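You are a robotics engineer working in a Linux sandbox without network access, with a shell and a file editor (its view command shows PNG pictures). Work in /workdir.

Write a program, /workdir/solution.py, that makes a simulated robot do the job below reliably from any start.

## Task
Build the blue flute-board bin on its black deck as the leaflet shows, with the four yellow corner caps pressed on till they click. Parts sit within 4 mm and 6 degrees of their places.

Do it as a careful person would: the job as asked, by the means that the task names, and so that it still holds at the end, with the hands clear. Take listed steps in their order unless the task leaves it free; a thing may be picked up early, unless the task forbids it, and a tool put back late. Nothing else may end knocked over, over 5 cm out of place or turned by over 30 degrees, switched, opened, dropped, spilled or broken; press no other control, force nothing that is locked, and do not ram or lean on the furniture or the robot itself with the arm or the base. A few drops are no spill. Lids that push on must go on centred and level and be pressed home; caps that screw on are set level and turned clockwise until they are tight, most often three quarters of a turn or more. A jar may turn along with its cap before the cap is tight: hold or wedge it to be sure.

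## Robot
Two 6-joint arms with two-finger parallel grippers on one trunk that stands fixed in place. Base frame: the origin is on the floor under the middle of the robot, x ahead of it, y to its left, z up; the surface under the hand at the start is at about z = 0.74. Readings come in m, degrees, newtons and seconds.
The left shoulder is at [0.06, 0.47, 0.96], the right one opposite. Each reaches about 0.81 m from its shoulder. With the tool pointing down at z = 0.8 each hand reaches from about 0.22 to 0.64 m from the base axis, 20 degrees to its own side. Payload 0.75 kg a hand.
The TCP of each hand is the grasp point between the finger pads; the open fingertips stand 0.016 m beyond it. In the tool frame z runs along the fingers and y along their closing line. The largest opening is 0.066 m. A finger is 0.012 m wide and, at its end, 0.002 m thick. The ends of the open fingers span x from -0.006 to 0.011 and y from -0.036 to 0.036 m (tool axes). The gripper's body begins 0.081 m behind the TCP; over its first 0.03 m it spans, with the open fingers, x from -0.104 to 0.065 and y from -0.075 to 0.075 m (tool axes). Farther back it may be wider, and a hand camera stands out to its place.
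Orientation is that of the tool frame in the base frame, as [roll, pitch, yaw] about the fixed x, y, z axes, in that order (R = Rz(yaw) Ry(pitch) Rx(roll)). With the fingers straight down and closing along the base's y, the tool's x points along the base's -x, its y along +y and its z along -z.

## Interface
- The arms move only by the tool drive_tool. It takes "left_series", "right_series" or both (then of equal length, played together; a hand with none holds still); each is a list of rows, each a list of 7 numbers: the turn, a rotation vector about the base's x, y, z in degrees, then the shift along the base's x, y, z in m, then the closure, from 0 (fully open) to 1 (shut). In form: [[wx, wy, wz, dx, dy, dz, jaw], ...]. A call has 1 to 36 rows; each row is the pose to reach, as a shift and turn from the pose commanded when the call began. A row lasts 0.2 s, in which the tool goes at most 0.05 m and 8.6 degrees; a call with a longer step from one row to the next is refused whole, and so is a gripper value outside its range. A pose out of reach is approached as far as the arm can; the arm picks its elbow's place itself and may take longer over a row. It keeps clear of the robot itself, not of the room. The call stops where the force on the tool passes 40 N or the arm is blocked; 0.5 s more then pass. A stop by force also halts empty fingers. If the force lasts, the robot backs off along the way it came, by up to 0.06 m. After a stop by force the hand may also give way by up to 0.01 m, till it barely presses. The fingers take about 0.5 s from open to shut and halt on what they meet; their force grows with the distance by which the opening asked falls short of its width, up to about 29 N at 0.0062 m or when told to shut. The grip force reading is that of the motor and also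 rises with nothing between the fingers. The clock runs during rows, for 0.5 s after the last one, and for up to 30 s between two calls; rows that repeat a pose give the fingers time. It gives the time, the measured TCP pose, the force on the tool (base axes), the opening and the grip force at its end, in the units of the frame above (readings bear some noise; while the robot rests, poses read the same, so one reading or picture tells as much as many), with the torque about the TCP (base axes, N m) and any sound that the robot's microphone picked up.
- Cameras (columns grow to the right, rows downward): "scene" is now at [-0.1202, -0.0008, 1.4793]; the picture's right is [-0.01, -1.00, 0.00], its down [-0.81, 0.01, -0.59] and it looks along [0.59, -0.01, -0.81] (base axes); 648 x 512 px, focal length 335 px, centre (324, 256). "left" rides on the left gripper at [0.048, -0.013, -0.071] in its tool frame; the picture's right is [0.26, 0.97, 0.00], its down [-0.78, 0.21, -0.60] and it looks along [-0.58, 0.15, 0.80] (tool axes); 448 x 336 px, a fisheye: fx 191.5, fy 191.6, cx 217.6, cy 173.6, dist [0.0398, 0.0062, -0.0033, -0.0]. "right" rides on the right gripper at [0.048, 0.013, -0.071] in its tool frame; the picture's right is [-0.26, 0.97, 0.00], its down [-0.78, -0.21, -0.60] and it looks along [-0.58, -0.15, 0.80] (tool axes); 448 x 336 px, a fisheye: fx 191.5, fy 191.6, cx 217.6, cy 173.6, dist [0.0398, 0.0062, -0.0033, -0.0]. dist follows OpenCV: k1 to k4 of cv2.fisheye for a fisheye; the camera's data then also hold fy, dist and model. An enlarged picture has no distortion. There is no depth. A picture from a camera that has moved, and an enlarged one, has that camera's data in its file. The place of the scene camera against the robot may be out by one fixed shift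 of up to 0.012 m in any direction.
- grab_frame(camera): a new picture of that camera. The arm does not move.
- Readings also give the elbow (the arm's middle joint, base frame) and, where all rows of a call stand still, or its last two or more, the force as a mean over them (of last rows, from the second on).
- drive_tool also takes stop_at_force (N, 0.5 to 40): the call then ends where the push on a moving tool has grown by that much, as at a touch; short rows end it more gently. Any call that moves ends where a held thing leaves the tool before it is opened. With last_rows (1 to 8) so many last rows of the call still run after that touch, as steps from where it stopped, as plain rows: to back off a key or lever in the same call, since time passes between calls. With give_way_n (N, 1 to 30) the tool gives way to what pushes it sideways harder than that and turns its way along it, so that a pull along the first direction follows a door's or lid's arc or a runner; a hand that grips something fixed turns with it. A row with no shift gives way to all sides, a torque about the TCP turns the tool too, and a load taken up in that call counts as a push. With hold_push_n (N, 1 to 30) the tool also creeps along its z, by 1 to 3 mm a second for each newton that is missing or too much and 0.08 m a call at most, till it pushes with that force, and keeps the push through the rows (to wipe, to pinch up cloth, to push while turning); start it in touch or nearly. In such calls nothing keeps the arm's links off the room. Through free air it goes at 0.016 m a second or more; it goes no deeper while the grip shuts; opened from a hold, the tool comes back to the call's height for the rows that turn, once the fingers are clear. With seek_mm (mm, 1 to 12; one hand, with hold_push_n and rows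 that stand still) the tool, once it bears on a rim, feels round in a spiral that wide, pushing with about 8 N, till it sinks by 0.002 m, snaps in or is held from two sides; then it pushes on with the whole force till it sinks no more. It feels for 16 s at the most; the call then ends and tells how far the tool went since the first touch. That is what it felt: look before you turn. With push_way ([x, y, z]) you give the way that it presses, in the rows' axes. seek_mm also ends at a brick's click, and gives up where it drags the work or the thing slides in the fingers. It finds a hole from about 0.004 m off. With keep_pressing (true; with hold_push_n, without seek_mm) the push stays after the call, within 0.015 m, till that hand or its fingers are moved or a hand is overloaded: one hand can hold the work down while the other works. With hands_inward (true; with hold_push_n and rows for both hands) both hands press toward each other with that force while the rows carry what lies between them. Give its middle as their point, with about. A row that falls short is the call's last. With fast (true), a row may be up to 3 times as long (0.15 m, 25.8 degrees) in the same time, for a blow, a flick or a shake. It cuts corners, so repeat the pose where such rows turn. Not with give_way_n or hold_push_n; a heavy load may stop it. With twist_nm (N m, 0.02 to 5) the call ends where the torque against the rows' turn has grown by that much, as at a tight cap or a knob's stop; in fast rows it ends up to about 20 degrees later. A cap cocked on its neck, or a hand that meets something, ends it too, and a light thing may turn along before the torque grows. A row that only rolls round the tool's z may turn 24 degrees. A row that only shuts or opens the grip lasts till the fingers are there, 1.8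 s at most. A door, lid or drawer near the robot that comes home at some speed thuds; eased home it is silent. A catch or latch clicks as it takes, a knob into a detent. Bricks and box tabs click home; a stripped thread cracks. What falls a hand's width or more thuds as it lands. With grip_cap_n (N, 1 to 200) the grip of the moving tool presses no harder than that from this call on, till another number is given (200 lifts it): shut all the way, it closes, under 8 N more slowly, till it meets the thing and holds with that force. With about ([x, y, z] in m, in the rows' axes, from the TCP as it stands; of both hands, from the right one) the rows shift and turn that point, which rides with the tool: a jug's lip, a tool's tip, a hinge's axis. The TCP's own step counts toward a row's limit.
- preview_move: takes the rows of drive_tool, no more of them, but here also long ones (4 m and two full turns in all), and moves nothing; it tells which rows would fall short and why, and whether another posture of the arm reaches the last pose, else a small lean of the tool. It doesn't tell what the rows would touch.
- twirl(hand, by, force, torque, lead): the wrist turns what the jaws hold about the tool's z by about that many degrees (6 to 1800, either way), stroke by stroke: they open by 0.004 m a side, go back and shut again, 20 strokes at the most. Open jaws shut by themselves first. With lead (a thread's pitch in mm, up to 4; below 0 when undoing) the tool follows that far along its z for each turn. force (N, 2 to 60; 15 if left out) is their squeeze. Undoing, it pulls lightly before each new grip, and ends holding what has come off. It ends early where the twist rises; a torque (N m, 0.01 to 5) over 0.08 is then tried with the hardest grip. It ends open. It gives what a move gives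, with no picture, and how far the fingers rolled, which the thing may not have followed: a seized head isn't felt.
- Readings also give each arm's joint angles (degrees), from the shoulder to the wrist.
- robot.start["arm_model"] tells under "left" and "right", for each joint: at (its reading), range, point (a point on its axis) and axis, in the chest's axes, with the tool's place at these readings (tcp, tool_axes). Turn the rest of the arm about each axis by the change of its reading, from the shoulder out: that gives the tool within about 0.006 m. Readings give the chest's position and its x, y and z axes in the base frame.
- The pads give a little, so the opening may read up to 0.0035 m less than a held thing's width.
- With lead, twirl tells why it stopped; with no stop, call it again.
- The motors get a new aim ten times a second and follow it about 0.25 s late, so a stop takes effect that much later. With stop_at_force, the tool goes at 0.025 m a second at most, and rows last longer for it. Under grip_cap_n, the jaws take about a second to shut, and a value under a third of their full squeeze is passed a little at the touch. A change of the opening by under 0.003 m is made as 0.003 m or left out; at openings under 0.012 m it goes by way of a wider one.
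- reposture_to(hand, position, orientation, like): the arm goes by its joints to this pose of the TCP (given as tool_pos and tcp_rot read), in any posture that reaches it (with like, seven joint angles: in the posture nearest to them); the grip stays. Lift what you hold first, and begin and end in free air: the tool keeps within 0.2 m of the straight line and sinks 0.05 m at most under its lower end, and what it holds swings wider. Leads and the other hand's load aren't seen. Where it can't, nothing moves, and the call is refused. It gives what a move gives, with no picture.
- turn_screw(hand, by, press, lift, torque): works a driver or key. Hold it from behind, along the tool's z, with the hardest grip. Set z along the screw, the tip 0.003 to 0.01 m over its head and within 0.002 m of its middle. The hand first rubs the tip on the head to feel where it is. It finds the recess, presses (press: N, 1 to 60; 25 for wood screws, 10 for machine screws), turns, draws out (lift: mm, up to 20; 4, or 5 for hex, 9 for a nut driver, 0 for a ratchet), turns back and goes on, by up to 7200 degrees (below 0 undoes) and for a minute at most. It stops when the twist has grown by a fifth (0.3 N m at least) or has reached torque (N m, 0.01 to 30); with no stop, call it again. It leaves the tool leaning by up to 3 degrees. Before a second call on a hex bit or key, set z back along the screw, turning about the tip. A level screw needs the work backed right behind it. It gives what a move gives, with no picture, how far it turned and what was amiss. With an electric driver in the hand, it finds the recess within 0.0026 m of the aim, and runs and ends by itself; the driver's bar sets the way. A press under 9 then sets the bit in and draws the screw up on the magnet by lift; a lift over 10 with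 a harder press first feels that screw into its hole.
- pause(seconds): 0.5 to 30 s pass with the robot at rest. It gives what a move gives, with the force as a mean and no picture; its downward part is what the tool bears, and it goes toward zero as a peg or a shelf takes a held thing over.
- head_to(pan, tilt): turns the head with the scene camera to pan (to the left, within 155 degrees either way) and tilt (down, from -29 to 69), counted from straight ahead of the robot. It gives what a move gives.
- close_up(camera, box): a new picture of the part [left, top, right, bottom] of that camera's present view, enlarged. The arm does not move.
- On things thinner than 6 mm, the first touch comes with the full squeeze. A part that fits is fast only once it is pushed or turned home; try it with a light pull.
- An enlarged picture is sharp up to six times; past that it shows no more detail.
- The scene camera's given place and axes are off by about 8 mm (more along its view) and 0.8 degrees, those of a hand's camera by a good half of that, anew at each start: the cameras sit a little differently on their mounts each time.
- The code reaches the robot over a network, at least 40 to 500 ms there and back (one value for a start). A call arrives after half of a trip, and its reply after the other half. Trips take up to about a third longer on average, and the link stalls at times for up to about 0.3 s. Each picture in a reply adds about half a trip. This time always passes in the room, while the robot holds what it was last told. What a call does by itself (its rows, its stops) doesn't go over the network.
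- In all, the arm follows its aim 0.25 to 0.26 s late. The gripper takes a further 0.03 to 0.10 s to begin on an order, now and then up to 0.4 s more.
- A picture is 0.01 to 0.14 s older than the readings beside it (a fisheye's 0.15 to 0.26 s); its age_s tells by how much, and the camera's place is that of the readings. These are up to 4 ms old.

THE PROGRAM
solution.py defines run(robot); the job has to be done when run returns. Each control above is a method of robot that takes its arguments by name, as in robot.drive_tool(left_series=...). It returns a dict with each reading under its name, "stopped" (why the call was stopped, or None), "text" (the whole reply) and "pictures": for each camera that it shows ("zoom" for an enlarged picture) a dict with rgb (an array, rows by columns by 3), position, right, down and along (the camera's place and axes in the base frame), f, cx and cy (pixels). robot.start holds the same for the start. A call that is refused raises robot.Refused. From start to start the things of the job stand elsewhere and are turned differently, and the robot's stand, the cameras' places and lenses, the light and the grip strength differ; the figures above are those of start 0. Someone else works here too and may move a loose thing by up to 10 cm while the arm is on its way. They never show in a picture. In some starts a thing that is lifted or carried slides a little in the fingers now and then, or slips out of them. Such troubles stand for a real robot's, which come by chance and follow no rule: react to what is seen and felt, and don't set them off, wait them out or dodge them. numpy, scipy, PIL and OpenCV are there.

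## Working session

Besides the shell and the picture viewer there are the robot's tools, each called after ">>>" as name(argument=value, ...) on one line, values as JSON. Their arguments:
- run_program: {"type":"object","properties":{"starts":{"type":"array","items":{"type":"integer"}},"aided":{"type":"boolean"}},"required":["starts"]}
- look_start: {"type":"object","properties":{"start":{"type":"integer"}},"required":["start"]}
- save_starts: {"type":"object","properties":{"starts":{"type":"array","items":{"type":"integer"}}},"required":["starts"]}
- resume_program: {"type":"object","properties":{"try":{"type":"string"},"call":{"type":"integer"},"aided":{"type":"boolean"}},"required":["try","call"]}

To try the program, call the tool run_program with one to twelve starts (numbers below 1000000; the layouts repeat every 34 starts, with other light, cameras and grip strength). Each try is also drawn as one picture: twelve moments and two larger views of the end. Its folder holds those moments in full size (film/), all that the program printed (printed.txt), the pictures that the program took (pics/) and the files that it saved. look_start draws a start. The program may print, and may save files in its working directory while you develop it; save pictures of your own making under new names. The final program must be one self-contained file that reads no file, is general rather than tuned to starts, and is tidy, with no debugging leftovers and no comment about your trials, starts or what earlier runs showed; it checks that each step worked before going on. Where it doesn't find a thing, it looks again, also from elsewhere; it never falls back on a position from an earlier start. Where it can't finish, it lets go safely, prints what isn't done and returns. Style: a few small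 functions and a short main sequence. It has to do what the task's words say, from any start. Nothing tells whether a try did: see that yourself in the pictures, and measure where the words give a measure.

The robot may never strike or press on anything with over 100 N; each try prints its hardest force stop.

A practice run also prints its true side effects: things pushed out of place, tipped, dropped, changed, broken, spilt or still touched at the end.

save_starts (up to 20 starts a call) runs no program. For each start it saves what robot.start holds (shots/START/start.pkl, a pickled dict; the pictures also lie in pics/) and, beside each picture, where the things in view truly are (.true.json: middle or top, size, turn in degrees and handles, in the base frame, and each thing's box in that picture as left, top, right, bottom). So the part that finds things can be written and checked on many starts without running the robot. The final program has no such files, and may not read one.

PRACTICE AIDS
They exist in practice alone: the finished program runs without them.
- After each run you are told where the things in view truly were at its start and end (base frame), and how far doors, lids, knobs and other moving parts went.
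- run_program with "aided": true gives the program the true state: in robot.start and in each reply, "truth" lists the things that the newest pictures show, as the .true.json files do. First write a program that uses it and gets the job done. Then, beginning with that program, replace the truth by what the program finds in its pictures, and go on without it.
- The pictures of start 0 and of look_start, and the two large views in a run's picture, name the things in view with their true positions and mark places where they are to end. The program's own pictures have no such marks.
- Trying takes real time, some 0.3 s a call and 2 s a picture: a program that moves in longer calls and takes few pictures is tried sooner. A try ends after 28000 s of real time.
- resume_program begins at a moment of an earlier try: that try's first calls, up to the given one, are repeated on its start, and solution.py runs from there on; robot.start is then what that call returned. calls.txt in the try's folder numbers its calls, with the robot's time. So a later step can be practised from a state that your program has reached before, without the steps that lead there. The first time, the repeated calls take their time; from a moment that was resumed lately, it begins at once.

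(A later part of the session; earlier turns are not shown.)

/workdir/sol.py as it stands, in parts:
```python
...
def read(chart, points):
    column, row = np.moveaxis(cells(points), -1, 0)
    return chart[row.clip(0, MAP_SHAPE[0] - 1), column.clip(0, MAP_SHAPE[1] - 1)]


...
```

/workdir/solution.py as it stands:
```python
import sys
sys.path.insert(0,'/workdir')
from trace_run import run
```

```bash
cd /workdir; cat src/c_arms.py src/i_main.py
```

```text
# ---------------------------------------------------------------- arms

UPPER_ARM, FOREARM, HAND = 305.8, 300.0, 199.7
SAG = np.array([0, -1.52, -0.38, 0, -0.05, 0])  # the lead that each joint needs against the arm's weight
FRICTION = np.array([0.14, 1.22, 0.32, 0.18, 0.23, 0.18])  # and against its friction
STIFFNESS = np.array([5.2, 5.2, 5.2, 2, 2, 2])  # N m for each degree
STRETCH = 597.0  # from shoulder to wrist
FOLD = np.array([0, -1, 1.85, 0, -0.85, 0])  # draws the hand in at the same height
OPENING, CEILING = 66.0, TABLE + 150


def grip_pose(towards=0.0, lean=0.0):
    """Fingers down with the camera behind them as seen along the heading `towards`, leaning ahead by `lean`."""
    return spin(z=towards) @ spin(y=180 - lean)


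class Arm:
    def __init__(self, rig, side):
        self.rig, self.side = rig, side
        self.shoulder = 1000 * (np.array(rig.reply['chest position']) + rig.reply['arm_model'][side]['point'][1])
        self.error, self.closure = np.eye(4), 0.0
        self.learnt, self.command, self.anchored = np.zeros((2, 6)), None, False
        self.hand = Body(side + ' hand', GRIPPER, 'black')
        self.grip = Body('grip', parent=self.hand)
        self.fingers = [Body('finger', shape, 'finger', parent=self.hand) for shape in FINGERS]
        self.links = [Body('link', LINK, 'black'), Body('link', LINK, 'black')]
        self.update(rig.reply)
        self.camera = Camera(side, rig.reply['pictures'][side], self.hand)
        self.solids = [*self.links, self.hand, *self.fingers, Body('camera', HAND_CAMERA, 'black', parent=self.camera)]

    def update(self, reply):
        turn = Rotation.from_euler('xyz', reply[self.side + '_tcp_rot'], degrees=True).as_rotvec(degrees=True)
        self.reading = pose(1000 * np.array(reply[self.side + '_tool_pos']), turn)
        self.joints = self.inverse(self.reading)
        self.opening = 1000 * reply[self.side + '_opening']
        self.force = np.array(reply[self.side + '_ft_force'])
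        self.hand.local = self.corrected(self.reading, self.error)
        for finger, side in zip(self.fingers, (1, -1)):
            finger.local = shift(y=side * self.opening / 2)
        self.links[0].local, self.links[1].local = self.forward(self.joints)[:2]

    def forward(self, q):
        """Poses of the upper arm, the forearm and the tool."""
        turns = spin(y=q * [0, 1, 1, 0, 1, 0], z=q * [1, 0, 0, 1, 0, 1])
        upper = placed(turns[0] @ turns[1], self.shoulder)
        fore = placed(upper @ turns[2], apply(upper, (0, 0, UPPER_ARM)))
        wrist = placed(fore @ turns[3] @ turns[4] @ turns[5], apply(fore, (0, 0, FOREARM)))
        return upper, fore, placed(wrist, apply(wrist, (0, 0, HAND)))

    def wrist(self, T):
        return T[..., :3, 3] - HAND * T[..., :3, 2] - self.shoulder

    def inverse(self, T):
        wrist = self.wrist(T)
        span = norm(wrist, axis=-1)
        bend = 180 - corner_angle(UPPER_ARM, FOREARM, span)
        rise = arccos(wrist[..., 2] / span) - corner_angle(UPPER_ARM, span, FOREARM)
        R = spin(y=-rise - bend) @ spin(z=-heading(wrist)) @ T
        roll, pitch, twist = heading(R[..., 2]), arccos(R[..., 2, 2]), heading(R[..., 2, :2] * [-1, 1])
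        return stack(heading(wrist), rise, bend, roll, pitch, twist)

    def own_axes(self, T):
        return pose(T[..., :3, 3], stack(0, 0, heading(T[..., :3, 3] - self.shoulder)))

    def corrected(self, T, error):
        """Applies an error of the readings, which is kept in axes that turn with the arm."""
        axes = self.own_axes(T)
        return axes @ error @ inv(axes) @ T

    def learn(self):
        """Takes the hand's fitted pose as the truth behind the present reading."""
        axes = self.own_axes(self.reading)
        self.error = inv(axes) @ self.hand.local @ inv(self.reading) @ axes

    def joints_for(self, T):
        """Joint angles that put the hand at T, leaning it where the arm is too short."""
        aim = self.corrected(T, inv(self.error))
        aim = aim @ inv(self.corrected(aim, self.error)) @ T
        out = aim[:3, 3] - self.shoulder
        lean = arccos(aim[:3, 2] @ unit(out)) - corner_angle(HAND, norm(out), STRETCH)
        return self.inverse(placed(pose(turn=unit(np.cross(aim[:3, 2], out)) * max(lean, 0)) @ aim, aim[:3, 3]))

    def line(self, T, speed):
        """Joint angles, row by row, that take the tool straight to T."""
        start, end = self.joints, self.joints_for(T)
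        steps = [self.forward(q)[2] for q in np.linspace(start, end, 9)]
        a, b = steps[0][:3, 3], steps[-1][:3, 3]
        turn = 8 * max(norm(turn_between(A, B)) for A, B in zip(steps, steps[1:]))
        count = int(max(norm(b - a) / speed, turn / min(6.5, speed / 2))) + 1
        return [self.inverse(placed(self.forward(start + (end - start) * t)[2], a + (b - a) * t))
                for t in np.linspace(0, 1, count + 1)[1:]]

    def load_at(self, T):
        """The corners of the hand and of what it holds, with the hand at T."""
        return apply(T @ inv(self.hand.T), corners_of(*self.solids[2:], *self.rig.on(self.grip)))

    def clear(self, T):
        """T, raised so that the hand and what it holds pass over everything on the table."""
        return shift(z=max(0, CEILING - self.load_at(T)[:, 2].min())) @ T

    def swing(self, T):
        """Joint angles, row by row, that turn evenly to T.

        The shoulder lifts where the hand would dip, and the arm folds if it would sweep what stands at the back.
        """
        end, room, tried = self.joints_for(T), grown(self.rig.room * (MAP_POINTS[..., 0] > 500), 30), []
        count = int(norm((end - self.joints) * [2, 2, 1.5, 1, 1, 1]) / 9) + 2
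        for fold in range(0, min(25, count), 6):
            path = np.linspace(self.joints, end, count) + np.outer(np.sin(np.linspace(0, np.pi, count)), fold * FOLD)
            rubbing = 0
            for q in path:
                tool = self.corrected(self.forward(q)[2], self.error)
                q[1] -= np.degrees((self.clear(tool) - tool)[2, 3] / norm(tool[:3, 3] - self.shoulder))
                points = self.load_at(self.clear(tool))
                rubbing += max(0, (TABLE + read(room, points) - points[:, 2]).max())
            tried.append((rubbing + fold, fold, path[1:]))
        return min(tried)[2]

    def trail(self, q, way):
        """By how much each joint stays behind its command as it turns that way."""
        weight = np.ones(6)
        weight[1] = (UPPER_ARM * np.sin(np.radians(q[1])) + FOREARM * np.sin(np.radians(q[1] + q[2]))) / 500
        return (SAG + way * FRICTION) * weight + self.learnt[0] + way * self.learnt[1]

    def play(self, commands, free=False):
        """Commands one set of joint angles after the other; tells whether all were played."""
        for first in range(0, len(commands), 30):
            poses = [self.forward(q)[2] for q in commands[first:first + 30]]
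            rows = [[*turn_between(self.command, T), *(T - self.command)[:3, 3] / 1000, self.closure] for T in poses]
            reply = self.rig.drive(**{self.side + '_series': rows + rows[-1:]}, fast=True)
            self.command = poses[-1]
            if reply['stopped'] or 'out of reach' in reply['text']:
                self.command, self.anchored = self.forward(self.joints + SAG)[2], False
                if reply['stopped'] and (free or 'left the tool' in reply['text']):
                    raise Trouble(f'the {self.side} arm has stopped: {reply["stopped"]}')
                return False
        return True

    def follow(self, path, free=True):
        """Leads each joint along the path by what it trails; in `free` air it learns how much that is."""
        self.learnt *= self.anchored * np.exp(-norm((self.forward(path[-1])[2] - self.reading)[:3, 3]) / 300)
        lead, last, way, commands = self.inverse(self.command) - self.joints, self.joints, np.zeros(6), []
        for q in path:
            moving = abs(q - last) > 0.04
            way, last = np.where(moving, np.sign(q - last), way), np.where(moving, q, last)
            commands.append(q + np.where(way, self.trail(q, way), lead))
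        if self.play(commands, free) and free:
            self.learnt = np.clip(self.learnt + (path[-1] - self.joints) * [0.35 * abs(way), 0.25 * way], -1, 1)
        if free and norm((self.forward(path[-1])[2] - self.reading)[:3, 3]) > 40:
            raise Trouble(f'the {self.side} arm is held up')

    def move(self, T, speed=40, free=True):
        self.follow(self.line(T, speed), free)

    def press(self, force):
        """Pushes straight down with that force through the joints' springs, then eases off."""
        heights = np.array([self.forward(self.joints + step)[2][2, 3] for step in np.eye(7, 6) / 10])
        levers = np.degrees(heights[6] - heights[:6]) / 100
        lead = self.inverse(self.command) - self.joints
        slack = self.joints + self.trail(self.joints, np.clip(levers * 20, -1, 1))
        if self.play([slack + part * force * levers / STIFFNESS for part in (0.2, 0.4, 0.6, 0.8, 1, 1)]):
            self.play([self.joints + lead])

    def anchor(self):
        """Commands the present pose outright, which is needed at the start and after a stop."""
        if not self.anchored:
            self.command = self.forward(self.joints + SAG)[2]
            angles = Rotation.from_matrix(self.command[:3, :3]).as_euler('xyz', degrees=True)
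            self.rig.take(self.rig.robot.reposture_to(
                hand=self.side, position=list(self.command[:3, 3] / 1000), orientation=list(angles)))
            self.anchored = True

    def settle(self, T, within=1.5, tries=4):
        """Moves to T and corrects till the tool is that near it."""
        for _ in range(tries):
            self.move(T, 15)
            if norm(self.hand.T[:3, 3] - T[:3, 3]) < within and norm(turn_between(self.hand.T, T)) < 1:
                break

    def open_to(self, width):
        self.closure = float(np.clip(1 - width / OPENING, 0, 1))
        self.rig.drive(**{self.side + '_series': [[0, 0, 0, 0, 0, 0, self.closure]] * 2})


class Rig:
    """The robot with its cameras, and the things it knows of."""

    def __init__(self, robot):
        self.robot, self.reply, self.things = robot, robot.start, []
        self.floor, self.ground, self.room = None, np.zeros(MAP_SHAPE, bool), np.zeros(MAP_SHAPE)
        self.begun, self.clicked, self.failed = False, False, []
        self.platform = Body('platform', PLATFORM, 'black')
        self.scene = Camera('scene', robot.start['pictures']['scene'])
        self.arms = self.left, self.right = Arm(self, 'left'), Arm(self, 'right')

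    def take(self, reply):
        self.reply, self.clicked = reply, self.clicked or any(sound in reply['text'] for sound in ('click', 'snap'))
        for arm in self.arms:
            arm.update(reply)
        return reply

    def drive(self, **arguments):
        return self.take(self.robot.drive_tool(**arguments))

    def all(self, kind):
        return [thing for thing in self.things if thing.kind.proper is kind]

    def seated(self, kind):
        return [part for part in self.all(kind) if part.seat is not None]

    @property
    def deck(self):
        return self.all(DECK)[0]

    def holder(self, thing):
        return next((arm for arm in self.arms if thing.parent is arm.grip), None)

    def on(self, base):
        """The things that ride on the base, after the base itself."""
        return sorted((thing for thing in self.things if thing.rides_on(base)), key=lambda thing: thing is not base)

    def loose(self):
        return [thing for thing in self.things if thing.kind.holds and not thing.parent]

    def solids(self):
        return [*self.things, self.platform, *self.left.solids, *self.right.solids]

    def picture(self, camera, points=None, margin=12):
        """A new picture: the whole view, or an enlargement round the points."""
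        if points is None:
            return Picture(camera, self.robot.grab_frame(camera=camera.name)['pictures'][camera.name])
        size = camera.first.size
        pixels = np.clip(camera.first.project(points), 0, size)
        shape = size / size[0] if camera is self.scene else np.ones(2)
        half = shape * np.clip(((np.ptp(pixels, axis=0) / 2 + margin) / shape).max(), size[0] / 12, size[1] / 2 - 1)
        middle = np.clip((pixels.min(0) + pixels.max(0)) / 2, half, size - half)
        corners = [int(v) for v in (*(middle - half), *(middle + half))]
        return Picture(camera, self.robot.close_up(camera=camera.name, box=corners)['pictures']['zoom'])

    def fit(self, pictures, bodies, free, reach=0):
        matches = fit(pictures, bodies, free, self.solids(), reach)
        self.accept({})
        return matches

    def accept(self, poses):
        """Gives the bodies these poses, and learns from the hands' poses how far their readings are out."""
        for body, local in poses.items():
            body.local = local
        for arm in self.arms:
            arm.learn()



# ---------------------------------------------------------------- the job

def open_seats(rig):
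    """The kind of part that is next, and its seats that are still empty."""
    for kind, seats in STEPS:
        seats = [seat for seat in seats if all(norm((seat - part.seat)[:3, 3]) > 4 for part in rig.seated(kind))]
        if seats:
            return kind, seats
    return None, []


def put_away(rig, kinds):
    """Lays down what the hands hold of these kinds, and finds it anew as it then lies."""
    for part in [part for part in rig.things if rig.holder(part) and part.kind.proper in kinds]:
        rig.holder(part).grip.local = np.eye(4)
        way = way_aside(rig, part, rig.deck.T[None])
        if way:
            lay_down(way.arm, part, way.seat)
            rig.things.remove(part)
            take_stock(rig)


def advance(rig, kind, seats):
    """Sets one part, or moves the deck or a small part in its way so that one can be set."""
    put_away(rig, (CHANNEL, CAP))
    ways = ways_to(rig, kind, seats)
    if not ways:
        rig.things = [thing for thing in rig.things if thing.parent or thing.kind.proper is not kind]
        look_around(rig)
        raise Trouble(f'no {kind.name} can be taken')
    way, cost = best_way(rig, ways, rig.deck.T)
    handle, path = best_drag(rig, ways) if not way or cost > min(way.cost for way in ways) + 1.5 else (None, None)
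    if not handle:
        if not rig.holder(way.part):
            take(way)
        return insert(way.arm, way.part, way.seat) if way.part.kind is kind else turn_over(way.arm, way.part)
    for part in in_the_way(rig, path):
        aside = way_aside(rig, part, path)
        if aside and not rig.on(aside.arm.grip):
            take(aside)
            return lay_down(aside.arm, part, aside.seat)
    return drag(handle, path)


def back_off(rig):
    """After trouble, each hand keeps a part that it still holds and opens on anything else."""
    for arm in rig.arms:
        for part in rig.on(arm.grip):
            if arm.opening < part.kind.width - 3:
                rig.things.remove(part)
        if not rig.on(arm.grip):
            arm.open_to(arm.opening + 15 * (arm.closure == 1))


def take_stock(rig):
    """Takes the hands out of the way and surveys the table; the first time, they seek what that does not show."""
    first = rig.floor is None
    for arm in rig.arms:
        park(arm)
    try:
        survey(rig)
    finally:
        if first:
            look_around(rig)
    return open_seats(rig)


def give_up(rig):
    """Sets down what the hands hold, takes them clear and tells what is left to do."""
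    with suppress(Trouble, rig.robot.Refused):
        put_away(rig, [kind for kind, _ in STEPS])
        for arm in rig.arms:
            park(arm)
    left = {kind.name: len(seats) - len(rig.seated(kind)) for kind, seats in STEPS}
    print('Not finished. Still to be set:', ', '.join(f'{count} x {name}' for name, count in left.items() if count))


def run(robot):
    """Goes on step by step till no seat is empty, or till five steps in a row have failed."""
    rig, troubles = Rig(robot), 0
    for arm in rig.arms:
        with suppress(Trouble, robot.Refused):
            calibrate(arm)
    for _ in range(80):
        try:
            kind, seats = take_stock(rig)
            if not seats:
                return print('The bin is built.')
            advance(rig, kind, seats)
            troubles, rig.failed = 0, []
        except (Trouble, robot.Refused) as trouble:
            print('Trouble:', trouble)
            back_off(rig)
            troubles += 1
            if troubles == 5:
                break
    give_up(rig)
```

```bash
cd /workdir; cat src/d_parts.py src/g_planning.py; cat sm.sh lg.sh
```

```text
# ---------------------------------------------------------------- the parts

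def grasps(heights, headings, leans, offsets=(0,), aside=0):
    """Poses of the tool on a part, each with what it costs: the first height, lean and offset are best."""
    return [(spin(z=towards) @ shift(offset, aside, height) @ grip_pose(0, lean),
             abs(height - heights[0]) / 8 + abs(lean - leans[0]) / 15 + abs(offset - offsets[0]) / 30)
            for height, towards, lean, offset in itertools.product(heights, headings, leans, offsets)]


def pinches(*arguments):
    """Grasps that place the very ends of the fingers, for a part that is low or narrow."""
    return [(shift(z=3 * abs(grasp[2, 0])) @ grasp @ shift(-2.5, 0, -10), cost) for grasp, cost in grasps(*arguments)]


class Kind:
    """A kind of thing.

    `width` is what the jaws close on, `holds` are for carrying it and `handles` for dragging the deck by it. `gates`
    are the heights over its seat where it enters something, and `twins` tells how many of its turns are alike.
    """

    def __init__(self, name, shape, colour, width=0.0, holds=(), handles=(), gates=(), twins=1, tilts=(0,)):
        self.name, self.shape, self.colour, self.width = name, shape, colour, width
        self.holds, self.handles, self.gates, self.tilts = holds, handles, gates, tilts
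        self.twins = spin(z=np.arange(twins) * 360 / twins)
        self.foot = shape.corners[shape.corners[:, 2] < 1]
        self.proper, self.rest = self, np.eye(4)

    def fallen(self, rest, shaper, width, holds, twins):
        """This kind as it lies after a fall; `rest` is the part's own pose in the axes of the table under it."""
        kind = Kind(self.name, shaper(rest), self.colour, width, holds, gates=self.gates, twins=twins, tilts=self.tilts)
        kind.proper, kind.rest = self, rest
        return kind


ALONG, ACROSS, TILTS = (0, 180), (90, 270), (0, 6, -6, 12, -12, 18, -18, 26, -26)
SILLS = [grasp for side in (1, -1) for grasp in grasps([27], ALONG, (10, 30, 45), (-50,), 70 * side)
         + grasps([27], ACROSS, (10, 30, 45), (-25,), 100 * side)]
DECK = Kind('deck', deck_shape(), 'black', 7.7, handles=SILLS, twins=2)
STAND = Kind('stand', Shape([box((-110, 110), (-30, 30), (0, 24))]), 'brown')
RACK = Kind('rack', rack_shape(), 'brown')
POST = Kind('post', post_shape(), 'grey', 20, pinches([81, 97], ALONG + ACROSS, (10, 0, 20, 30, 45, 60, 70)),
            pinches([88], ALONG + ACROSS, (10, 40)), gates=[23])
LONG_WALL = Kind('long wall', wall_shape(189, 87), 'blue', 4, grasps([72], ALONG, (10, 0, 20, 30), (0, -20, -40)),
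                 grasps([81], ALONG, (10, 30), (-35,)), gates=[90], twins=2, tilts=TILTS)
SHORT_WALL = Kind('short wall', wall_shape(129, 89.5), 'blue', 4, grasps([84], ALONG, (10, 0, 20, 30), (0, -15)),
                  grasps([84], ALONG, (10, 30), (-10,)), gates=[90], twins=2, tilts=TILTS)
DIVIDER = Kind('divider', SHORT_WALL.shape, 'blue', 4, SHORT_WALL.holds, gates=[110, 22], twins=2, tilts=TILTS)
CHANNEL = Kind('channel', channel_shape(), 'grey', 12,
               pinches([9], ALONG, (10, 0, 20, 30, 40, -15), (-10, 10, -35)), gates=[16], twins=2, tilts=TILTS)
CAP = Kind('cap', cap_shape(), 'yellow', 30,
           pinches([9], range(0, 360, 30), (10, 0, 20, 30, 40, 48, -12, -25)), gates=[9], twins=12)
ON_BACK, ON_SIDE = shift(z=16) @ spin(x=180), shift(0, 8, 6) @ spin(x=90)
OFF_CENTRE = pinches([9], ALONG, (20, 10, 30, 40), (-40,))
CHANNEL_ON_BACK = CHANNEL.fallen(ON_BACK, channel_shape, 12, OFF_CENTRE, 2)
CHANNEL_ON_SIDE = CHANNEL.fallen(ON_SIDE, channel_shape, 16, OFF_CENTRE, 1)
CAP_ON_BACK = CAP.fallen(ON_BACK, cap_shape, 30, CAP.holds, 12)
POSTURES = {CHANNEL: [(CHANNEL, 0), (CHANNEL_ON_BACK, 0), (CHANNEL_ON_SIDE, 0), (CHANNEL_ON_SIDE, 180)],
            CAP: [(CAP, 0), (CAP_ON_BACK, 0)]}

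CORNERS = shift([-100, 100, 100, -100], [-70, -70, 70, 70]) @ spin(z=[0, 90, 180, 270])
STEPS = [(POST, CORNERS @ shift(z=5.9)),
         (LONG_WALL, shift(0, [-70, 70], 28)),
         (SHORT_WALL, shift([-100, 100], 0, 28) @ spin(z=90)),
         (DIVIDER, shift([0], 0, 5.9) @ spin(z=90)),
         (CHANNEL, shift(0, [-70, 70], 102)),
         (CAP, CORNERS @ shift(z=117.9))]
LOADS = {STAND: [(POST, shift(x, 0, 6)) for x in (-82.5, -27.5, 27.5, 82.5)],
         RACK: list(zip([DIVIDER, SHORT_WALL, SHORT_WALL, LONG_WALL, LONG_WALL], shift(0, range(-100, 101, 50), 8)))}
COUNTS = {RACK: 1, DECK: 1, STAND: 1, CAP: 4, CHANNEL: 2}


class Thing(Body):
    def __init__(self, kind, local=None, parent=None):
        super().__init__(kind.name, kind.shape, kind.colour, local, parent)
        self.kind, self.seat = kind, None

    def become(self, kind, local):
        self.kind, self.shape, self.local = kind, kind.shape, local


def corners_of(*bodies):
    return np.vstack([apply(body.T, body.shape.corners) for body in bodies])


# ---------------------------------------------------------------- planning

FINGER_SKIN = FINGERS[0].skin(10)
CAMERA_SKIN = box((36, 50, 68), (-28, -10, 10, 28), (-63, -95))
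GRIPPER_SKIN = np.vstack([GRIPPER.skin(14) * [1.08, 1.04, 1] + [0, 0, 4], CAMERA_SKIN])
GRIP_COST = 3.0  # of taking hold of the deck once more
Way = namedtuple('Way', 'arm part grasp seat cost tilt', defaults=[0])


def gripper_skin(kind):
    """Points on the gripper as it is opened for that kind of part."""
    finger = FINGER_SKIN + [0, kind.width / 2 + 10, 0]
    return np.float32(np.vstack([finger, finger * [1, -1, 1], GRIPPER_SKIN]))


def has_room(poses, kind, heights):
    """Whether the gripper stays above the relief at each pose."""
    points = spread(np.float32(poses), gripper_skin(kind))
    return (points[..., 2] - TABLE > read(heights, points)).all(-1)


def strain(arm, poses, exact=False):
    """What each pose costs the arm; infinite where it is out of reach. `exact` work needs a bent elbow and wrist."""
    costs, near = np.full(len(poses), np.inf), norm(arm.wrist(poses), axis=1) < 640
    if near.any():
        aims = arm.corrected(poses[near], inv(arm.error))
        span, (_, rise, _, roll, pitch, twist) = norm(arm.wrist(aims), axis=1), abs(arm.inverse(aims)).T
        stretch = 2 * ramp(span, 555, 595) ** 2 + ramp(pitch, 40, 18) ** 2 + 2 * ramp(rise, 74, 80) ** 2
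        cost = (1 + 3 * exact) * stretch + ramp(span, 390, 250) + ramp(roll, 45, 110) + 2 * ramp(twist, 80, 150)
        fine = (span > 160) & (span < 595) & (rise < 80) & (pitch > 18) & (pitch < 118) & (roll < 110) & (twist < 150)
        costs[near] = np.where(fine, cost, np.inf)
    return costs


def surroundings(rig, *without):
    """The relief of all that is not on the deck."""
    things = [t for t in rig.things if not (t.rides_on(rig.deck) or rig.holder(t) or t in without)]
    return np.maximum(rig.room, relief(things))


def tilted(grasp, angle, height):
    """A grasp, tilted sideways about the line along the part at that height and raised as much as a fingertip dips."""
    return shift(z=height + np.abs(angle) / 4) @ spin(x=angle) @ shift(z=-height) @ grasp


def grudge(arm, grasp):
    """An extra cost for a grasp that has just led to trouble."""
    return 2 * sum(way.arm is arm and way.grasp is grasp for way in arm.rig.failed)


def picks(rig, part):
    """The arms and grasps that can take a part, the deck aside; each with the tilt sideways that suits it best."""
    if rig.holder(part):
        return [Way(rig.holder(part), part, inv(part.T) @ rig.holder(part).hand.T, None, 0)]
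    kind, heights, found = part.kind, surroundings(rig, part), []
    for arm, (grasp, cost) in itertools.product(rig.arms, kind.holds):
        poses = part.T @ tilted(grasp, kind.tilts, grasp[2, 3])
        costs = np.where(has_room(poses, kind, heights), cost + strain(arm, poses) + np.abs(kind.tilts) / 4, np.inf)
        if costs.min() < np.inf:
            found.append(Way(arm, part, grasp, None, costs.min() + grudge(arm, grasp), kind.tilts[costs.argmin()]))
    return found


def ways_to(rig, kind, seats):
    """All ways to take a part of that kind and set it in one of the seats."""
    parts = [t for t in rig.all(kind) if t.seat is None]
    parts = [t for t in parts if rig.holder(t)] or [t for t in parts if t.parent is rig.deck] or parts
    places, built = np.concatenate([seat @ kind.twins for seat in seats]), relief(rig.on(rig.deck))
    return [way._replace(seat=seat) for part in parts for way in picks(rig, part)
            for seat in places[has_room(rig.deck.T @ places @ way.grasp, kind, built)]]


def costs_with(ways, decks):
    """What each way costs with the deck at each of the poses."""
    known = {}
    for way in ways:
        tool = way.seat @ shift(z=way.part.kind.gates[0]) @ way.grasp
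        key = way.arm, (tool.round(2) + 0.0).tobytes()
        if key not in known:
            known[key] = np.float32(strain(way.arm, decks @ tool, exact=True))
        yield way.cost + known[key]


def best_way(rig, ways, deck, margin=0):
    """The cheapest way that has room both at the part and at its seat with the deck at that pose, and its cost."""
    costs = np.ravel(list(costs_with(ways, deck[None])))
    built, around = grown(relief(rig.on(rig.deck)), margin), grown(surroundings(rig), margin)
    for k in np.argsort(costs)[:np.isfinite(costs).sum()]:
        way = ways[k]
        if (has_room(deck @ way.seat @ way.grasp, way.part.kind, around)
                and has_room(rig.deck.T @ inv(deck) @ way.part.T @ way.grasp, way.part.kind, built)):
            return way, costs[k]
    return None, np.inf


def gaps(poses, points, mask):
    """How far the points stay from the mask under each pose."""
    chart = distances(mask)
    return np.concatenate([read(chart, spread(some, points)).min(1) for some in np.array_split(poses, 20)])


def footprint(kind):
    low, high = kind.shape.low, kind.shape.high
    return box(*(np.linspace(low[k], high[k], int((high - low)[k] / 22) + 2) for k in (0, 1)), (0,))


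def deck_poses(rig):
    """The deck's present pose and all others that have room, with a price for coming near other things."""
    own, points = relief([rig.deck]) > 0, footprint(DECK)
    fixed = relief(rig.on(*rig.all(STAND)) + rig.on(*rig.all(RACK))) > 0
    barred = fixed | (grown(rig.floor | own, 16) == 0) | (rig.room > 0)
    poses = on_table(*box(range(210, 700, 18), range(-400, 450, 18), range(0, 360, 9)).T)
    poses = poses[read(distances(barred), poses[:, :3, 3]) > 85]
    poses = np.concatenate([[rig.deck.T], poses[gaps(poses, points, barred) > 7]])
    to_fixed, to_loose = gaps(poses, points, barred), gaps(poses, points, relief(rig.loose()) > 0)
    return poses, 1.5 * ramp(to_fixed, 30, 5) + ramp(to_loose, 30, 5) + 6 * (to_loose < 5)


def handles(rig):
    """The ways to take hold of the deck, by a sill or by a part that is in it."""
    found = []
    for part in rig.on(rig.deck):
        heights = relief(t for t in rig.on(rig.deck) if t is not part)
        for grasp, cost in part.kind.handles:
            tool = part.T @ grasp
            if has_room(tool, part.kind, heights) and read(heights, tool[:3, 3]) < tool[2, 3] - TABLE:
                found += [Way(arm, part, grasp, inv(rig.deck.T) @ part.T, cost + 2 * grudge(arm, grasp))
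                          for arm in rig.arms if not rig.on(arm.grip)]
    return found


def drag_graph(rig, poses, prices, holds):
    """Nodes are the deck's poses, first at rest and then once for each handle; links take hold, drag or let go."""
    count, around, links = len(poses), surroundings(rig), []
    marks = np.hstack([poses[:, :2, 3], 120 * poses[:, :2, 0]])
    pairs = cKDTree(marks).query_pairs(28, output_type='ndarray')
    a, b = np.vstack([pairs, pairs[:, ::-1]]).T
    lengths = norm(marks[a] - marks[b], axis=1) / 200
    for k, way in enumerate(holds, 1):
        tools = poses @ way.seat @ way.grasp
        costs = strain(way.arm, tools)
        for some in np.array_split(np.flatnonzero(np.isfinite(costs)), 10):
            costs[some[~has_room(tools[some], way.part.kind, around)]] = np.inf
        fine = np.isfinite(costs)
        nodes, steps = np.flatnonzero(fine), fine[a] & fine[b]
        links += [(GRIP_COST + (way.cost + costs[nodes]) / 2, nodes, k * count + nodes),
                  (0.01 + prices[nodes], k * count + nodes, nodes),
                  (lengths[steps] * (1 + 3 * prices + costs)[b[steps]], k * count + a[steps], k * count + b[steps])]
    weights, sources, targets = (np.concatenate(column) for column in zip(*links))
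    return csr_matrix((weights, (sources, targets)), shape=[count * (len(holds) + 1)] * 2)


def best_goal(rig, ways, poses, efforts):
    """The number of the deck's pose that is cheapest to reach and to work at. A very short drag would not come true."""
    moves = norm(spread(poses - poses[0], DECK.foot), axis=2).max(1)
    goals = np.flatnonzero(np.isfinite(efforts) & ((moves == 0) | (moves > 30)))
    goals, by_seat = goals[::len(goals) // 2500 + 1], {}
    for way, costs in zip(ways, costs_with(ways, poses[goals])):
        key = tuple(way.seat[:3, 3].round())
        by_seat[key] = np.minimum(by_seat.get(key, np.inf), costs)
    costs, best, lowest = np.array(list(by_seat.values())), None, np.inf
    extras = efforts[goals] + np.minimum(costs - np.nan_to_num(costs.min(0)), GRIP_COST).sum(0)
    for least, extra, goal in sorted(zip(extras + costs.min(0), extras, goals))[:400]:
        total = extra + best_way(rig, ways, poses[goal], 10 * (goal > 0))[1] if least < lowest else np.inf
        if total < lowest:
            best, lowest = goal, total
    if best is None:
        raise Trouble('the deck cannot be brought within reach')
    return best


def best_drag(rig, ways):
    """The handle and path of the first drag toward the best pose for the open seats; none if the deck is there."""
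    (poses, prices), holds, trail = deck_poses(rig), handles(rig), []
    efforts, before = dijkstra(drag_graph(rig, poses, prices, holds), indices=0, return_predecessors=True)
    node = best_goal(rig, ways, poses, efforts[:len(poses)])
    while node > 0:
        trail, node = [divmod(node, len(poses))] + trail, before[node]
    first = list(itertools.takewhile(lambda step: step[0], trail))
    return (holds[first[0][0] - 1], poses[[step[1] for step in first]]) if first else (None, None)


def way_aside(rig, part, path):
    """A way to lay a small part down well away from the deck's path and from all other things."""
    busy = (surroundings(rig, part) > 0) | ~rig.floor
    busy[tuple(cells(spread(path, footprint(DECK))).reshape(-1, 2).T[::-1])] = True
    spots = on_table(*box(range(220, 700, 20), range(-640, 660, 20), range(0, 360, 30)).T)
    room = gaps(spots, footprint(part.kind), busy)
    spots, room = spots[room > 15], room[room > 15]
    prices = 4 * ramp(room, 60, 15) + 4 * ramp(abs(spots[:, 1, 3]), 450, 100) + 2 * ramp(spots[:, 0, 3], 520, 700)
    built, around = relief(rig.on(rig.deck)), np.maximum(surroundings(rig, part), relief(rig.on(rig.deck)))
    for way in sorted(picks(rig, part), key=lambda way: way.cost):
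        costs = prices + strain(way.arm, spots @ way.grasp)
        for spot in spots[np.argsort(costs)[:min(50, np.isfinite(costs).sum())]]:
            if has_room(part.T @ way.grasp, part.kind, built) and has_room(spot @ way.grasp, part.kind, around):
                return way._replace(seat=spot)
    return None


def way_across(giver, part):
    """The other hand's grasp on a fallen part that one hand holds, and the part's pose in the air for it."""
    kind, taker = part.kind.proper, giver.rig.arms[giver is giver.rig.left]
    held = inv(part.T @ part.kind.rest) @ giver.hand.T
    towards, lean, twist = box(range(-135, 136, 15), range(30, 91, 12), range(-120, 121, 15)).T
    places = box((380, 440, 500), (-60, 0, 60), (1030, 1080))
    tools = (pose(places)[:, None] @ grip_pose(towards, lean) @ spin(z=twist)).reshape(-1, 4, 4)

    def effort(arm, poses):
        """The camera should face the deck, to keep its bearings."""
        eyes = poses @ arm.camera.local
        aside = arccos((unit(arm.rig.deck.T[:3, 3] - eyes[:, :3, 3]) * eyes[:, :3, 2]).sum(1))
        return strain(arm, poses, exact=True) + 6 * ramp(aside, 20, 80)

    own = effort(giver, tools)
    airs, own = tools[own < 6] @ inv(held), own[own < 6]
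    other, ways = cKDTree(apply(held, gripper_skin(part.kind))), []
    for grasp, cost in kind.holds:
        gap = other.query(spread(shift(z=range(0, 61, 15)) @ grasp, gripper_skin(kind)))[0].min()
        if gap > 12:
            costs = own + cost + 3 * ramp(gap, 35, 12) + grudge(taker, grasp) + effort(taker, airs @ grasp)
            costs += strain(taker, airs @ shift(z=80) @ grasp)
            ways.append(Way(taker, part, grasp, airs[costs.argmin()], costs.min()))
    if not any(way.cost < np.inf for way in ways):
        raise Trouble(f'the {part.name} cannot be turned over')
    return min(ways, key=lambda way: way.cost)


def in_the_way(rig, path):
    """The small parts that the deck would push on its path."""
    points = spread(path, footprint(DECK))
    return [part for part in rig.loose() if read(relief([part]), points).any()]
#!/bin/sh
# summary of the logs of a batch
for d in runs/$1_*; do echo "== $d drags $(grep -c DRAG $d/log.txt) offsets $(grep -c ' offset' $d/log.txt)"; grep -E 'TROUBLE|DIFFERS|POSTURE|ACROSS|LAY|POKE|bearings 2|says .*(stop|thud)' $d/log.txt | sed 's/^\[\([0-9]*\) [0-9]*s\] */\1 /; s/, / /g' | awk '{k=$2 $3} k!=p || $2!="DIFFERS"{print} {p=k}' | cut -c1-170 | head -${N:-10}; done
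#!/bin/sh
# lg.sh run from to [f]: log lines between calls; f keeps the fits
awk -F'[][ ]' -v a=$2 -v b=$3 '$2>=a && $2<=b' runs/$1*/log.txt | { [ -n "$4" ] && cat || grep -v 'fit#'; } | sed 's/^\[\([0-9]*\) [0-9]*s\] */\1 /; s/, / /g' | cut -c1-${W:-170}
```

```bash
cd /workdir; cp sol.py solution.py; python -c "import ast;ast.parse(open('solution.py').read())"; grep -nE 'open\(|truth|import |pickle' solution.py; ls v/STOP v/HOOK.py 2>&1
```

```text
7:import itertools
8:from collections import namedtuple
9:from contextlib import suppress
11:import cv2
12:import numpy as np
13:from scipy.ndimage import maximum_filter1d
14:from scipy.sparse import csr_matrix
15:from scipy.sparse.csgraph import dijkstra
16:from scipy.spatial import ConvexHull, cKDTree
17:from scipy.spatial.transform import Rotation
505:        """Takes the hand's fitted pose as the truth behind the present reading."""
ls: cannot access 'v/STOP': No such file or directory
ls: cannot access 'v/HOOK.py': No such file or directory
```

>>> run_program(starts=[24,25,26,27,28])

```text
start 24: the program ran to its end; ended at 1243 s after 1251 calls; force stops 1, the hardest at 47 N; side effects: none; picture: runs/056_start24/film.png
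truly, at the start (base frame, m): bin deck middle [0.392, 0.052, 0.754], turned -90.0 degrees; grooved corner post middle [0.505, -0.199, 0.806], turned -87.0 degrees; grooved corner post middle [0.508, -0.254, 0.806], turned 3.0 degrees; grooved corner post middle [0.511, -0.309, 0.806], turned -87.0 degrees; grooved corner post middle [0.514, -0.364, 0.806], turned 3.0 degrees; long bin wall middle [0.451, 0.357, 0.791], turned -113.0 degrees; edge channel middle [0.274, -0.29, 0.748], turned -108.0 degrees; long bin wall middle [0.496, 0.337, 0.791], turned -113.0 degrees; edge channel middle [0.6, -0.035, 0.748], turned 99.0 degrees; short bin wall middle [0.313, 0.417, 0.793], turned -113.0 degrees; short bin wall middle [0.359, 0.397, 0.793], turned -113.0 degrees; short bin wall middle [0.405, 0.377, 0.793], turned -113.0 degrees; corner cap middle [0.25, 0.062, 0.748], turned 147.0 degrees; corner cap middle [0.282, -0.144, 0.748], turned -170.0 degrees; corner cap middle [0.435, -0.24, 0.748], turned 179.0 degrees; corner cap middle [0.387, -0.433, 0.748], turned -143.0 degrees
truly, at the end (base frame, m): bin deck middle [0.41, -0.056, 0.754], turned 44.0 degrees; grooved corner post middle [0.29, -0.075, 0.806], turned -46.0 degrees; grooved corner post middle [0.433, 0.064, 0.806], turned -136.0 degrees; grooved corner post middle [0.387, -0.176, 0.807], turned 44.0 degrees; grooved corner post middle [0.531, -0.036, 0.806], turned 134.0 degrees; long bin wall middle [0.459, -0.107, 0.811], turned -136.0 degrees; edge channel middle [0.458, -0.107, 0.85], turned -136.0 degrees; long bin wall middle [0.362, -0.005, 0.811], turned -136.0 degrees; edge channel middle [0.361, -0.006, 0.85], turned -136.0 degrees; short bin wall middle [0.409, -0.055, 0.791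], turned 134.0 degrees; short bin wall middle [0.482, 0.014, 0.813], turned -46.0 degrees; short bin wall middle [0.339, -0.126, 0.813], turned 134.0 degrees; corner cap middle [0.433, 0.064, 0.866], turned -68.0 degrees; corner cap middle [0.29, -0.075, 0.866], turned -162.0 degrees; corner cap middle [0.387, -0.176, 0.866], turned 158.0 degrees; corner cap middle [0.531, -0.036, 0.866], turned 153.0 degrees
Trouble: the divider stands off its seat
Trouble: the channel is not between the fingers
Trouble: the channel is not between the fingers
The bin is built.

start 25: the program ran to its end; ended at 1072 s after 880 calls; force stops 0; side effects: none; picture: runs/056_start25/film.png
truly, at the start (base frame, m): bin deck middle [0.463, 0.103, 0.754], turned -42.0 degrees; grooved corner post middle [0.491, -0.155, 0.806], turned -83.0 degrees; grooved corner post middle [0.497, -0.209, 0.806], turned 7.0 degrees; grooved corner post middle [0.504, -0.264, 0.806], turned -83.0 degrees; grooved corner post middle [0.51, -0.319, 0.806], turned 7.0 degrees; long bin wall middle [0.457, 0.367, 0.791], turned -109.0 degrees; edge channel middle [0.23, -0.21, 0.748], turned -92.0 degrees; long bin wall middle [0.504, 0.351, 0.791], turned -109.0 degrees; edge channel middle [0.335, -0.156, 0.748], turned -80.0 degrees; short bin wall middle [0.315, 0.414, 0.793], turned -109.0 degrees; short bin wall middle [0.362, 0.398, 0.793], turned -109.0 degrees; short bin wall middle [0.41, 0.382, 0.793], turned -109.0 degrees; corner cap middle [0.254, 0.034, 0.748], turned 96.0 degrees; corner cap middle [0.58, -0.125, 0.748], turned -100.0 degrees; corner cap middle [0.4, -0.148, 0.748], turned 27.0 degrees; corner cap middle [0.404, -0.415, 0.748], turned 55.0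 degrees
truly, at the end (base frame, m): bin deck middle [0.416, 0.136, 0.754], turned -171.0 degrees; grooved corner post middle [0.526, 0.082, 0.806], turned 99.0 degrees; grooved corner post middle [0.307, 0.19, 0.806], turned -81.0 degrees; grooved corner post middle [0.328, 0.052, 0.806], turned 9.0 degrees; grooved corner post middle [0.504, 0.22, 0.806], turned -171.0 degrees; long bin wall middle [0.428, 0.067, 0.811], turned -171.0 degrees; edge channel middle [0.23, -0.21, 0.748], turned -92.0 degrees; long bin wall middle [0.405, 0.205, 0.811], turned -171.0 degrees; edge channel middle [0.326, -0.147, 0.746], turned -89.0 degrees; short bin wall middle [0.416, 0.136, 0.791], turned 99.0 degrees; short bin wall middle [0.515, 0.151, 0.813], turned 99.0 degrees; short bin wall middle [0.317, 0.12, 0.813], turned 99.0 degrees; corner cap middle [0.254, 0.034, 0.748], turned 96.0 degrees; corner cap middle [0.58, -0.125, 0.748], turned -100.0 degrees; corner cap middle [0.4, -0.148, 0.748], turned 27.0 degrees; corner cap middle [0.404, -0.415, 0.748], turned 55.0 degrees
Trouble: the left arm has stopped: stopped in row 4 (left hand): the held thing left the tool; the commanded pose is now the measured one
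Trouble: the channel is not where it was
Trouble: the channel is not where it was
Trouble: the channel is not where it was
Trouble: the channel is not where it was
Not finished. Still to be set: 2 x channel, 4 x cap

start 26: the program ran to its end; ended at 1442 s after 1119 calls; force stops 0; side effects: none; picture: runs/056_start26/film.png
truly, at the start (base frame, m): bin deck middle [0.38, 0.181, 0.754], turned -99.0 degrees; grooved corner post middle [0.55, -0.032, 0.806], turned -102.0 degrees; grooved corner post middle [0.538, -0.086, 0.806], turned -12.0 degrees; grooved corner post middle [0.527, -0.14, 0.806], turned -102.0 degrees; grooved corner post middle [0.515, -0.194, 0.806], turned -12.0 degrees; long bin wall middle [0.55, 0.473, 0.791], turned -86.0 degrees; edge channel middle [0.294, -0.119, 0.748], turned -150.0 degrees; long bin wall middle [0.6, 0.477, 0.791], turned -86.0 degrees; edge channel middle [0.37, -0.005, 0.748], turned -156.0 degrees; short bin wall middle [0.401, 0.464, 0.793], turned -86.0 degrees; short bin wall middle [0.451, 0.467, 0.793], turned -86.0 degrees; short bin wall middle [0.501, 0.47, 0.793], turned -86.0 degrees; corner cap middle [0.551, 0.255, 0.748], turned 26.0 degrees; corner cap middle [0.232, 0.169, 0.748], turned 10.0 degrees; corner cap middle [0.423, -0.276, 0.748], turned 155.0 degrees; corner cap middle [0.439, -0.167, 0.748], turned 51.0 degrees
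truly, at the end (base frame, m): bin deck middle [0.398, 0.134, 0.754], turned -80.0 degrees; grooved corner post middle [0.449, 0.245, 0.806], turned -169.0 degrees; grooved corner post middle [0.485, 0.048, 0.806], turned 100.0 degrees; grooved corner post middle [0.311, 0.219, 0.806], turned -80.0 degrees; grooved corner post middle [0.347, 0.023, 0.806], turned 11.0 degrees; long bin wall middle [0.329, 0.122, 0.811], turned -80.0 degrees; edge channel middle [0.526, 0.625, 0.748], turned -1.0 degrees; long bin wall middle [0.467, 0.147, 0.811], turned -79.0 degrees; edge channel middle [0.467, 0.148, 0.85], turned 101.0 degrees; short bin wall middle [0.399, 0.134, 0.791], turned -169.0 degrees; short bin wall middle [0.417, 0.036, 0.813], turned -169.0 degrees; short bin wall middle [0.38, 0.232, 0.813], turned -170.0 degrees; corner cap middle [0.232, 0.169, 0.748], turned 10.0 degrees; corner cap middle [0.423, -0.276, 0.748], turned 155.0 degrees; corner cap middle [0.439, -0.167, 0.748], turned 51.0 degrees
Trouble: the channel stands off its seat
Trouble: the channel stands off its seat
Trouble: the left arm has stopped: stopped in row 3 (left hand): the held thing left the tool; the commanded pose is now the measured one
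Trouble: the channel is not between the fingers
Trouble: no channel can be taken
Trouble: no channel can be taken
Trouble: no channel can be taken
Trouble: no channel can be taken
Trouble: no channel can be taken
Not finished. Still to be set: 1 x channel, 4 x cap

start 27: the program ran to its end; ended at 1184 s after 1196 calls; force stops 0; side effects: none; picture: runs/056_start27/film.png
truly, at the start (base frame, m): bin deck middle [0.425, 0.063, 0.754], turned 86.0 degrees; grooved corner post middle [0.455, -0.13, 0.806], turned -118.0 degrees; grooved corner post middle [0.429, -0.179, 0.806], turned -28.0 degrees; grooved corner post middle [0.403, -0.227, 0.806], turned -118.0 degrees; grooved corner post middle [0.377, -0.276, 0.806], turned -28.0 degrees; long bin wall middle [0.486, 0.345, 0.791], turned -81.0 degrees; edge channel middle [0.267, 0.025, 0.748], turned -121.0 degrees; long bin wall middle [0.536, 0.353, 0.791], turned -81.0 degrees; edge channel middle [0.285, -0.371, 0.748], turned 90.0 degrees; short bin wall middle [0.338, 0.321, 0.793], turned -81.0 degrees; short bin wall middle [0.387, 0.329, 0.793], turned -81.0 degrees; short bin wall middle [0.437, 0.337, 0.793], turned -81.0 degrees; corner cap middle [0.44, -0.412, 0.748], turned 101.0 degrees; corner cap middle [0.258, -0.216, 0.748], turned 0.0 degrees; corner cap middle [0.429, -0.495, 0.748], turned -174.0 degrees; corner cap middle [0.49, -0.354, 0.748], turned -178.0 degrees
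truly, at the end (base frame, m): bin deck middle [0.388, 0.024, 0.754], turned -147.0 degrees; grooved corner post middle [0.51, 0.02, 0.806], turned 123.0 degrees; grooved corner post middle [0.433, 0.137, 0.806], turned -146.0 degrees; grooved corner post middle [0.266, 0.027, 0.806], turned -57.0 degrees; grooved corner post middle [0.343, -0.09, 0.806], turned 33.0 degrees; long bin wall middle [0.35, 0.083, 0.811], turned 33.0 degrees; edge channel middle [0.35, 0.082, 0.85], turned 33.0 degrees; long bin wall middle [0.426, -0.035, 0.811], turned 33.0 degrees; edge channel middle [0.426, -0.034, 0.85], turned -147.0 degrees; short bin wall middle [0.388, 0.023, 0.791], turned 123.0 degrees; short bin wall middle [0.472, 0.078, 0.813], turned 123.0 degrees; short bin wall middle [0.305, -0.032, 0.813], turned 124.0 degrees; corner cap middle [0.433, 0.137, 0.866], turned -123.0 degrees; corner cap middle [0.266, 0.027, 0.866], turned -9.0 degrees; corner cap middle [0.343, -0.09, 0.866], turned -48.0 degrees; corner cap middle [0.51, 0.02, 0.866], turned -85.0 degrees
The bin is built.

start 28: the program ran to its end; ended at 1459 s after 1309 calls; force stops 0; side effects: none; picture: runs/056_start28/film.png
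truly, at the start (base frame, m): bin deck middle [0.479, 0.079, 0.754], turned -13.0 degrees; grooved corner post middle [0.581, -0.107, 0.806], turned -102.0 degrees; grooved corner post middle [0.569, -0.16, 0.806], turned -12.0 degrees; grooved corner post middle [0.557, -0.214, 0.806], turned -102.0 degrees; grooved corner post middle [0.545, -0.268, 0.806], turned -12.0 degrees; long bin wall middle [0.476, 0.312, 0.791], turned -127.0 degrees; edge channel middle [0.33, -0.154, 0.748], turned -98.0 degrees; long bin wall middle [0.516, 0.282, 0.791], turned -127.0 degrees; edge channel middle [0.4, -0.281, 0.748], turned 104.0 degrees; short bin wall middle [0.357, 0.403, 0.793], turned -127.0 degrees; short bin wall middle [0.397, 0.373, 0.793], turned -127.0 degrees; short bin wall middle [0.437, 0.343, 0.793], turned -127.0 degrees; corner cap middle [0.407, -0.085, 0.748], turned -110.0 degrees; corner cap middle [0.468, -0.315, 0.748], turned 147.0 degrees; corner cap middle [0.582, -0.347, 0.748], turned 83.0 degrees; post stand middle [0.563, -0.187, 0.752], turned -102.0 degrees
truly, at the end (base frame, m): bin deck middle [0.355, -0.139, 0.754], turned 98.0 degrees; grooved corner post middle [0.271, -0.05, 0.806], turned -82.0 degrees; grooved corner post middle [0.409, -0.03, 0.806], turned -172.0 degrees; grooved corner post middle [0.3, -0.248, 0.806], turned 8.0 degrees; grooved corner post middle [0.438, -0.228, 0.806], turned 98.0 degrees; long bin wall middle [0.285, -0.149, 0.811], turned 98.0 degrees; edge channel middle [0.286, -0.149, 0.85], turned -82.0 degrees; long bin wall middle [0.424, -0.128, 0.811], turned 98.0 degrees; edge channel middle [0.424, -0.13, 0.85], turned -82.0 degrees; short bin wall middle [0.355, -0.139, 0.791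], turned -172.0 degrees; short bin wall middle [0.369, -0.238, 0.813], turned -172.0 degrees; short bin wall middle [0.34, -0.04, 0.813], turned 8.0 degrees; corner cap middle [0.438, -0.228, 0.866], turned -102.0 degrees; corner cap middle [0.271, -0.05, 0.866], turned -162.0 degrees; corner cap middle [0.3, -0.248, 0.866], turned 101.0 degrees; corner cap middle [0.409, -0.03, 0.866], turned 129.0 degrees
Trouble: the divider stands off its seat
The bin is built.
```

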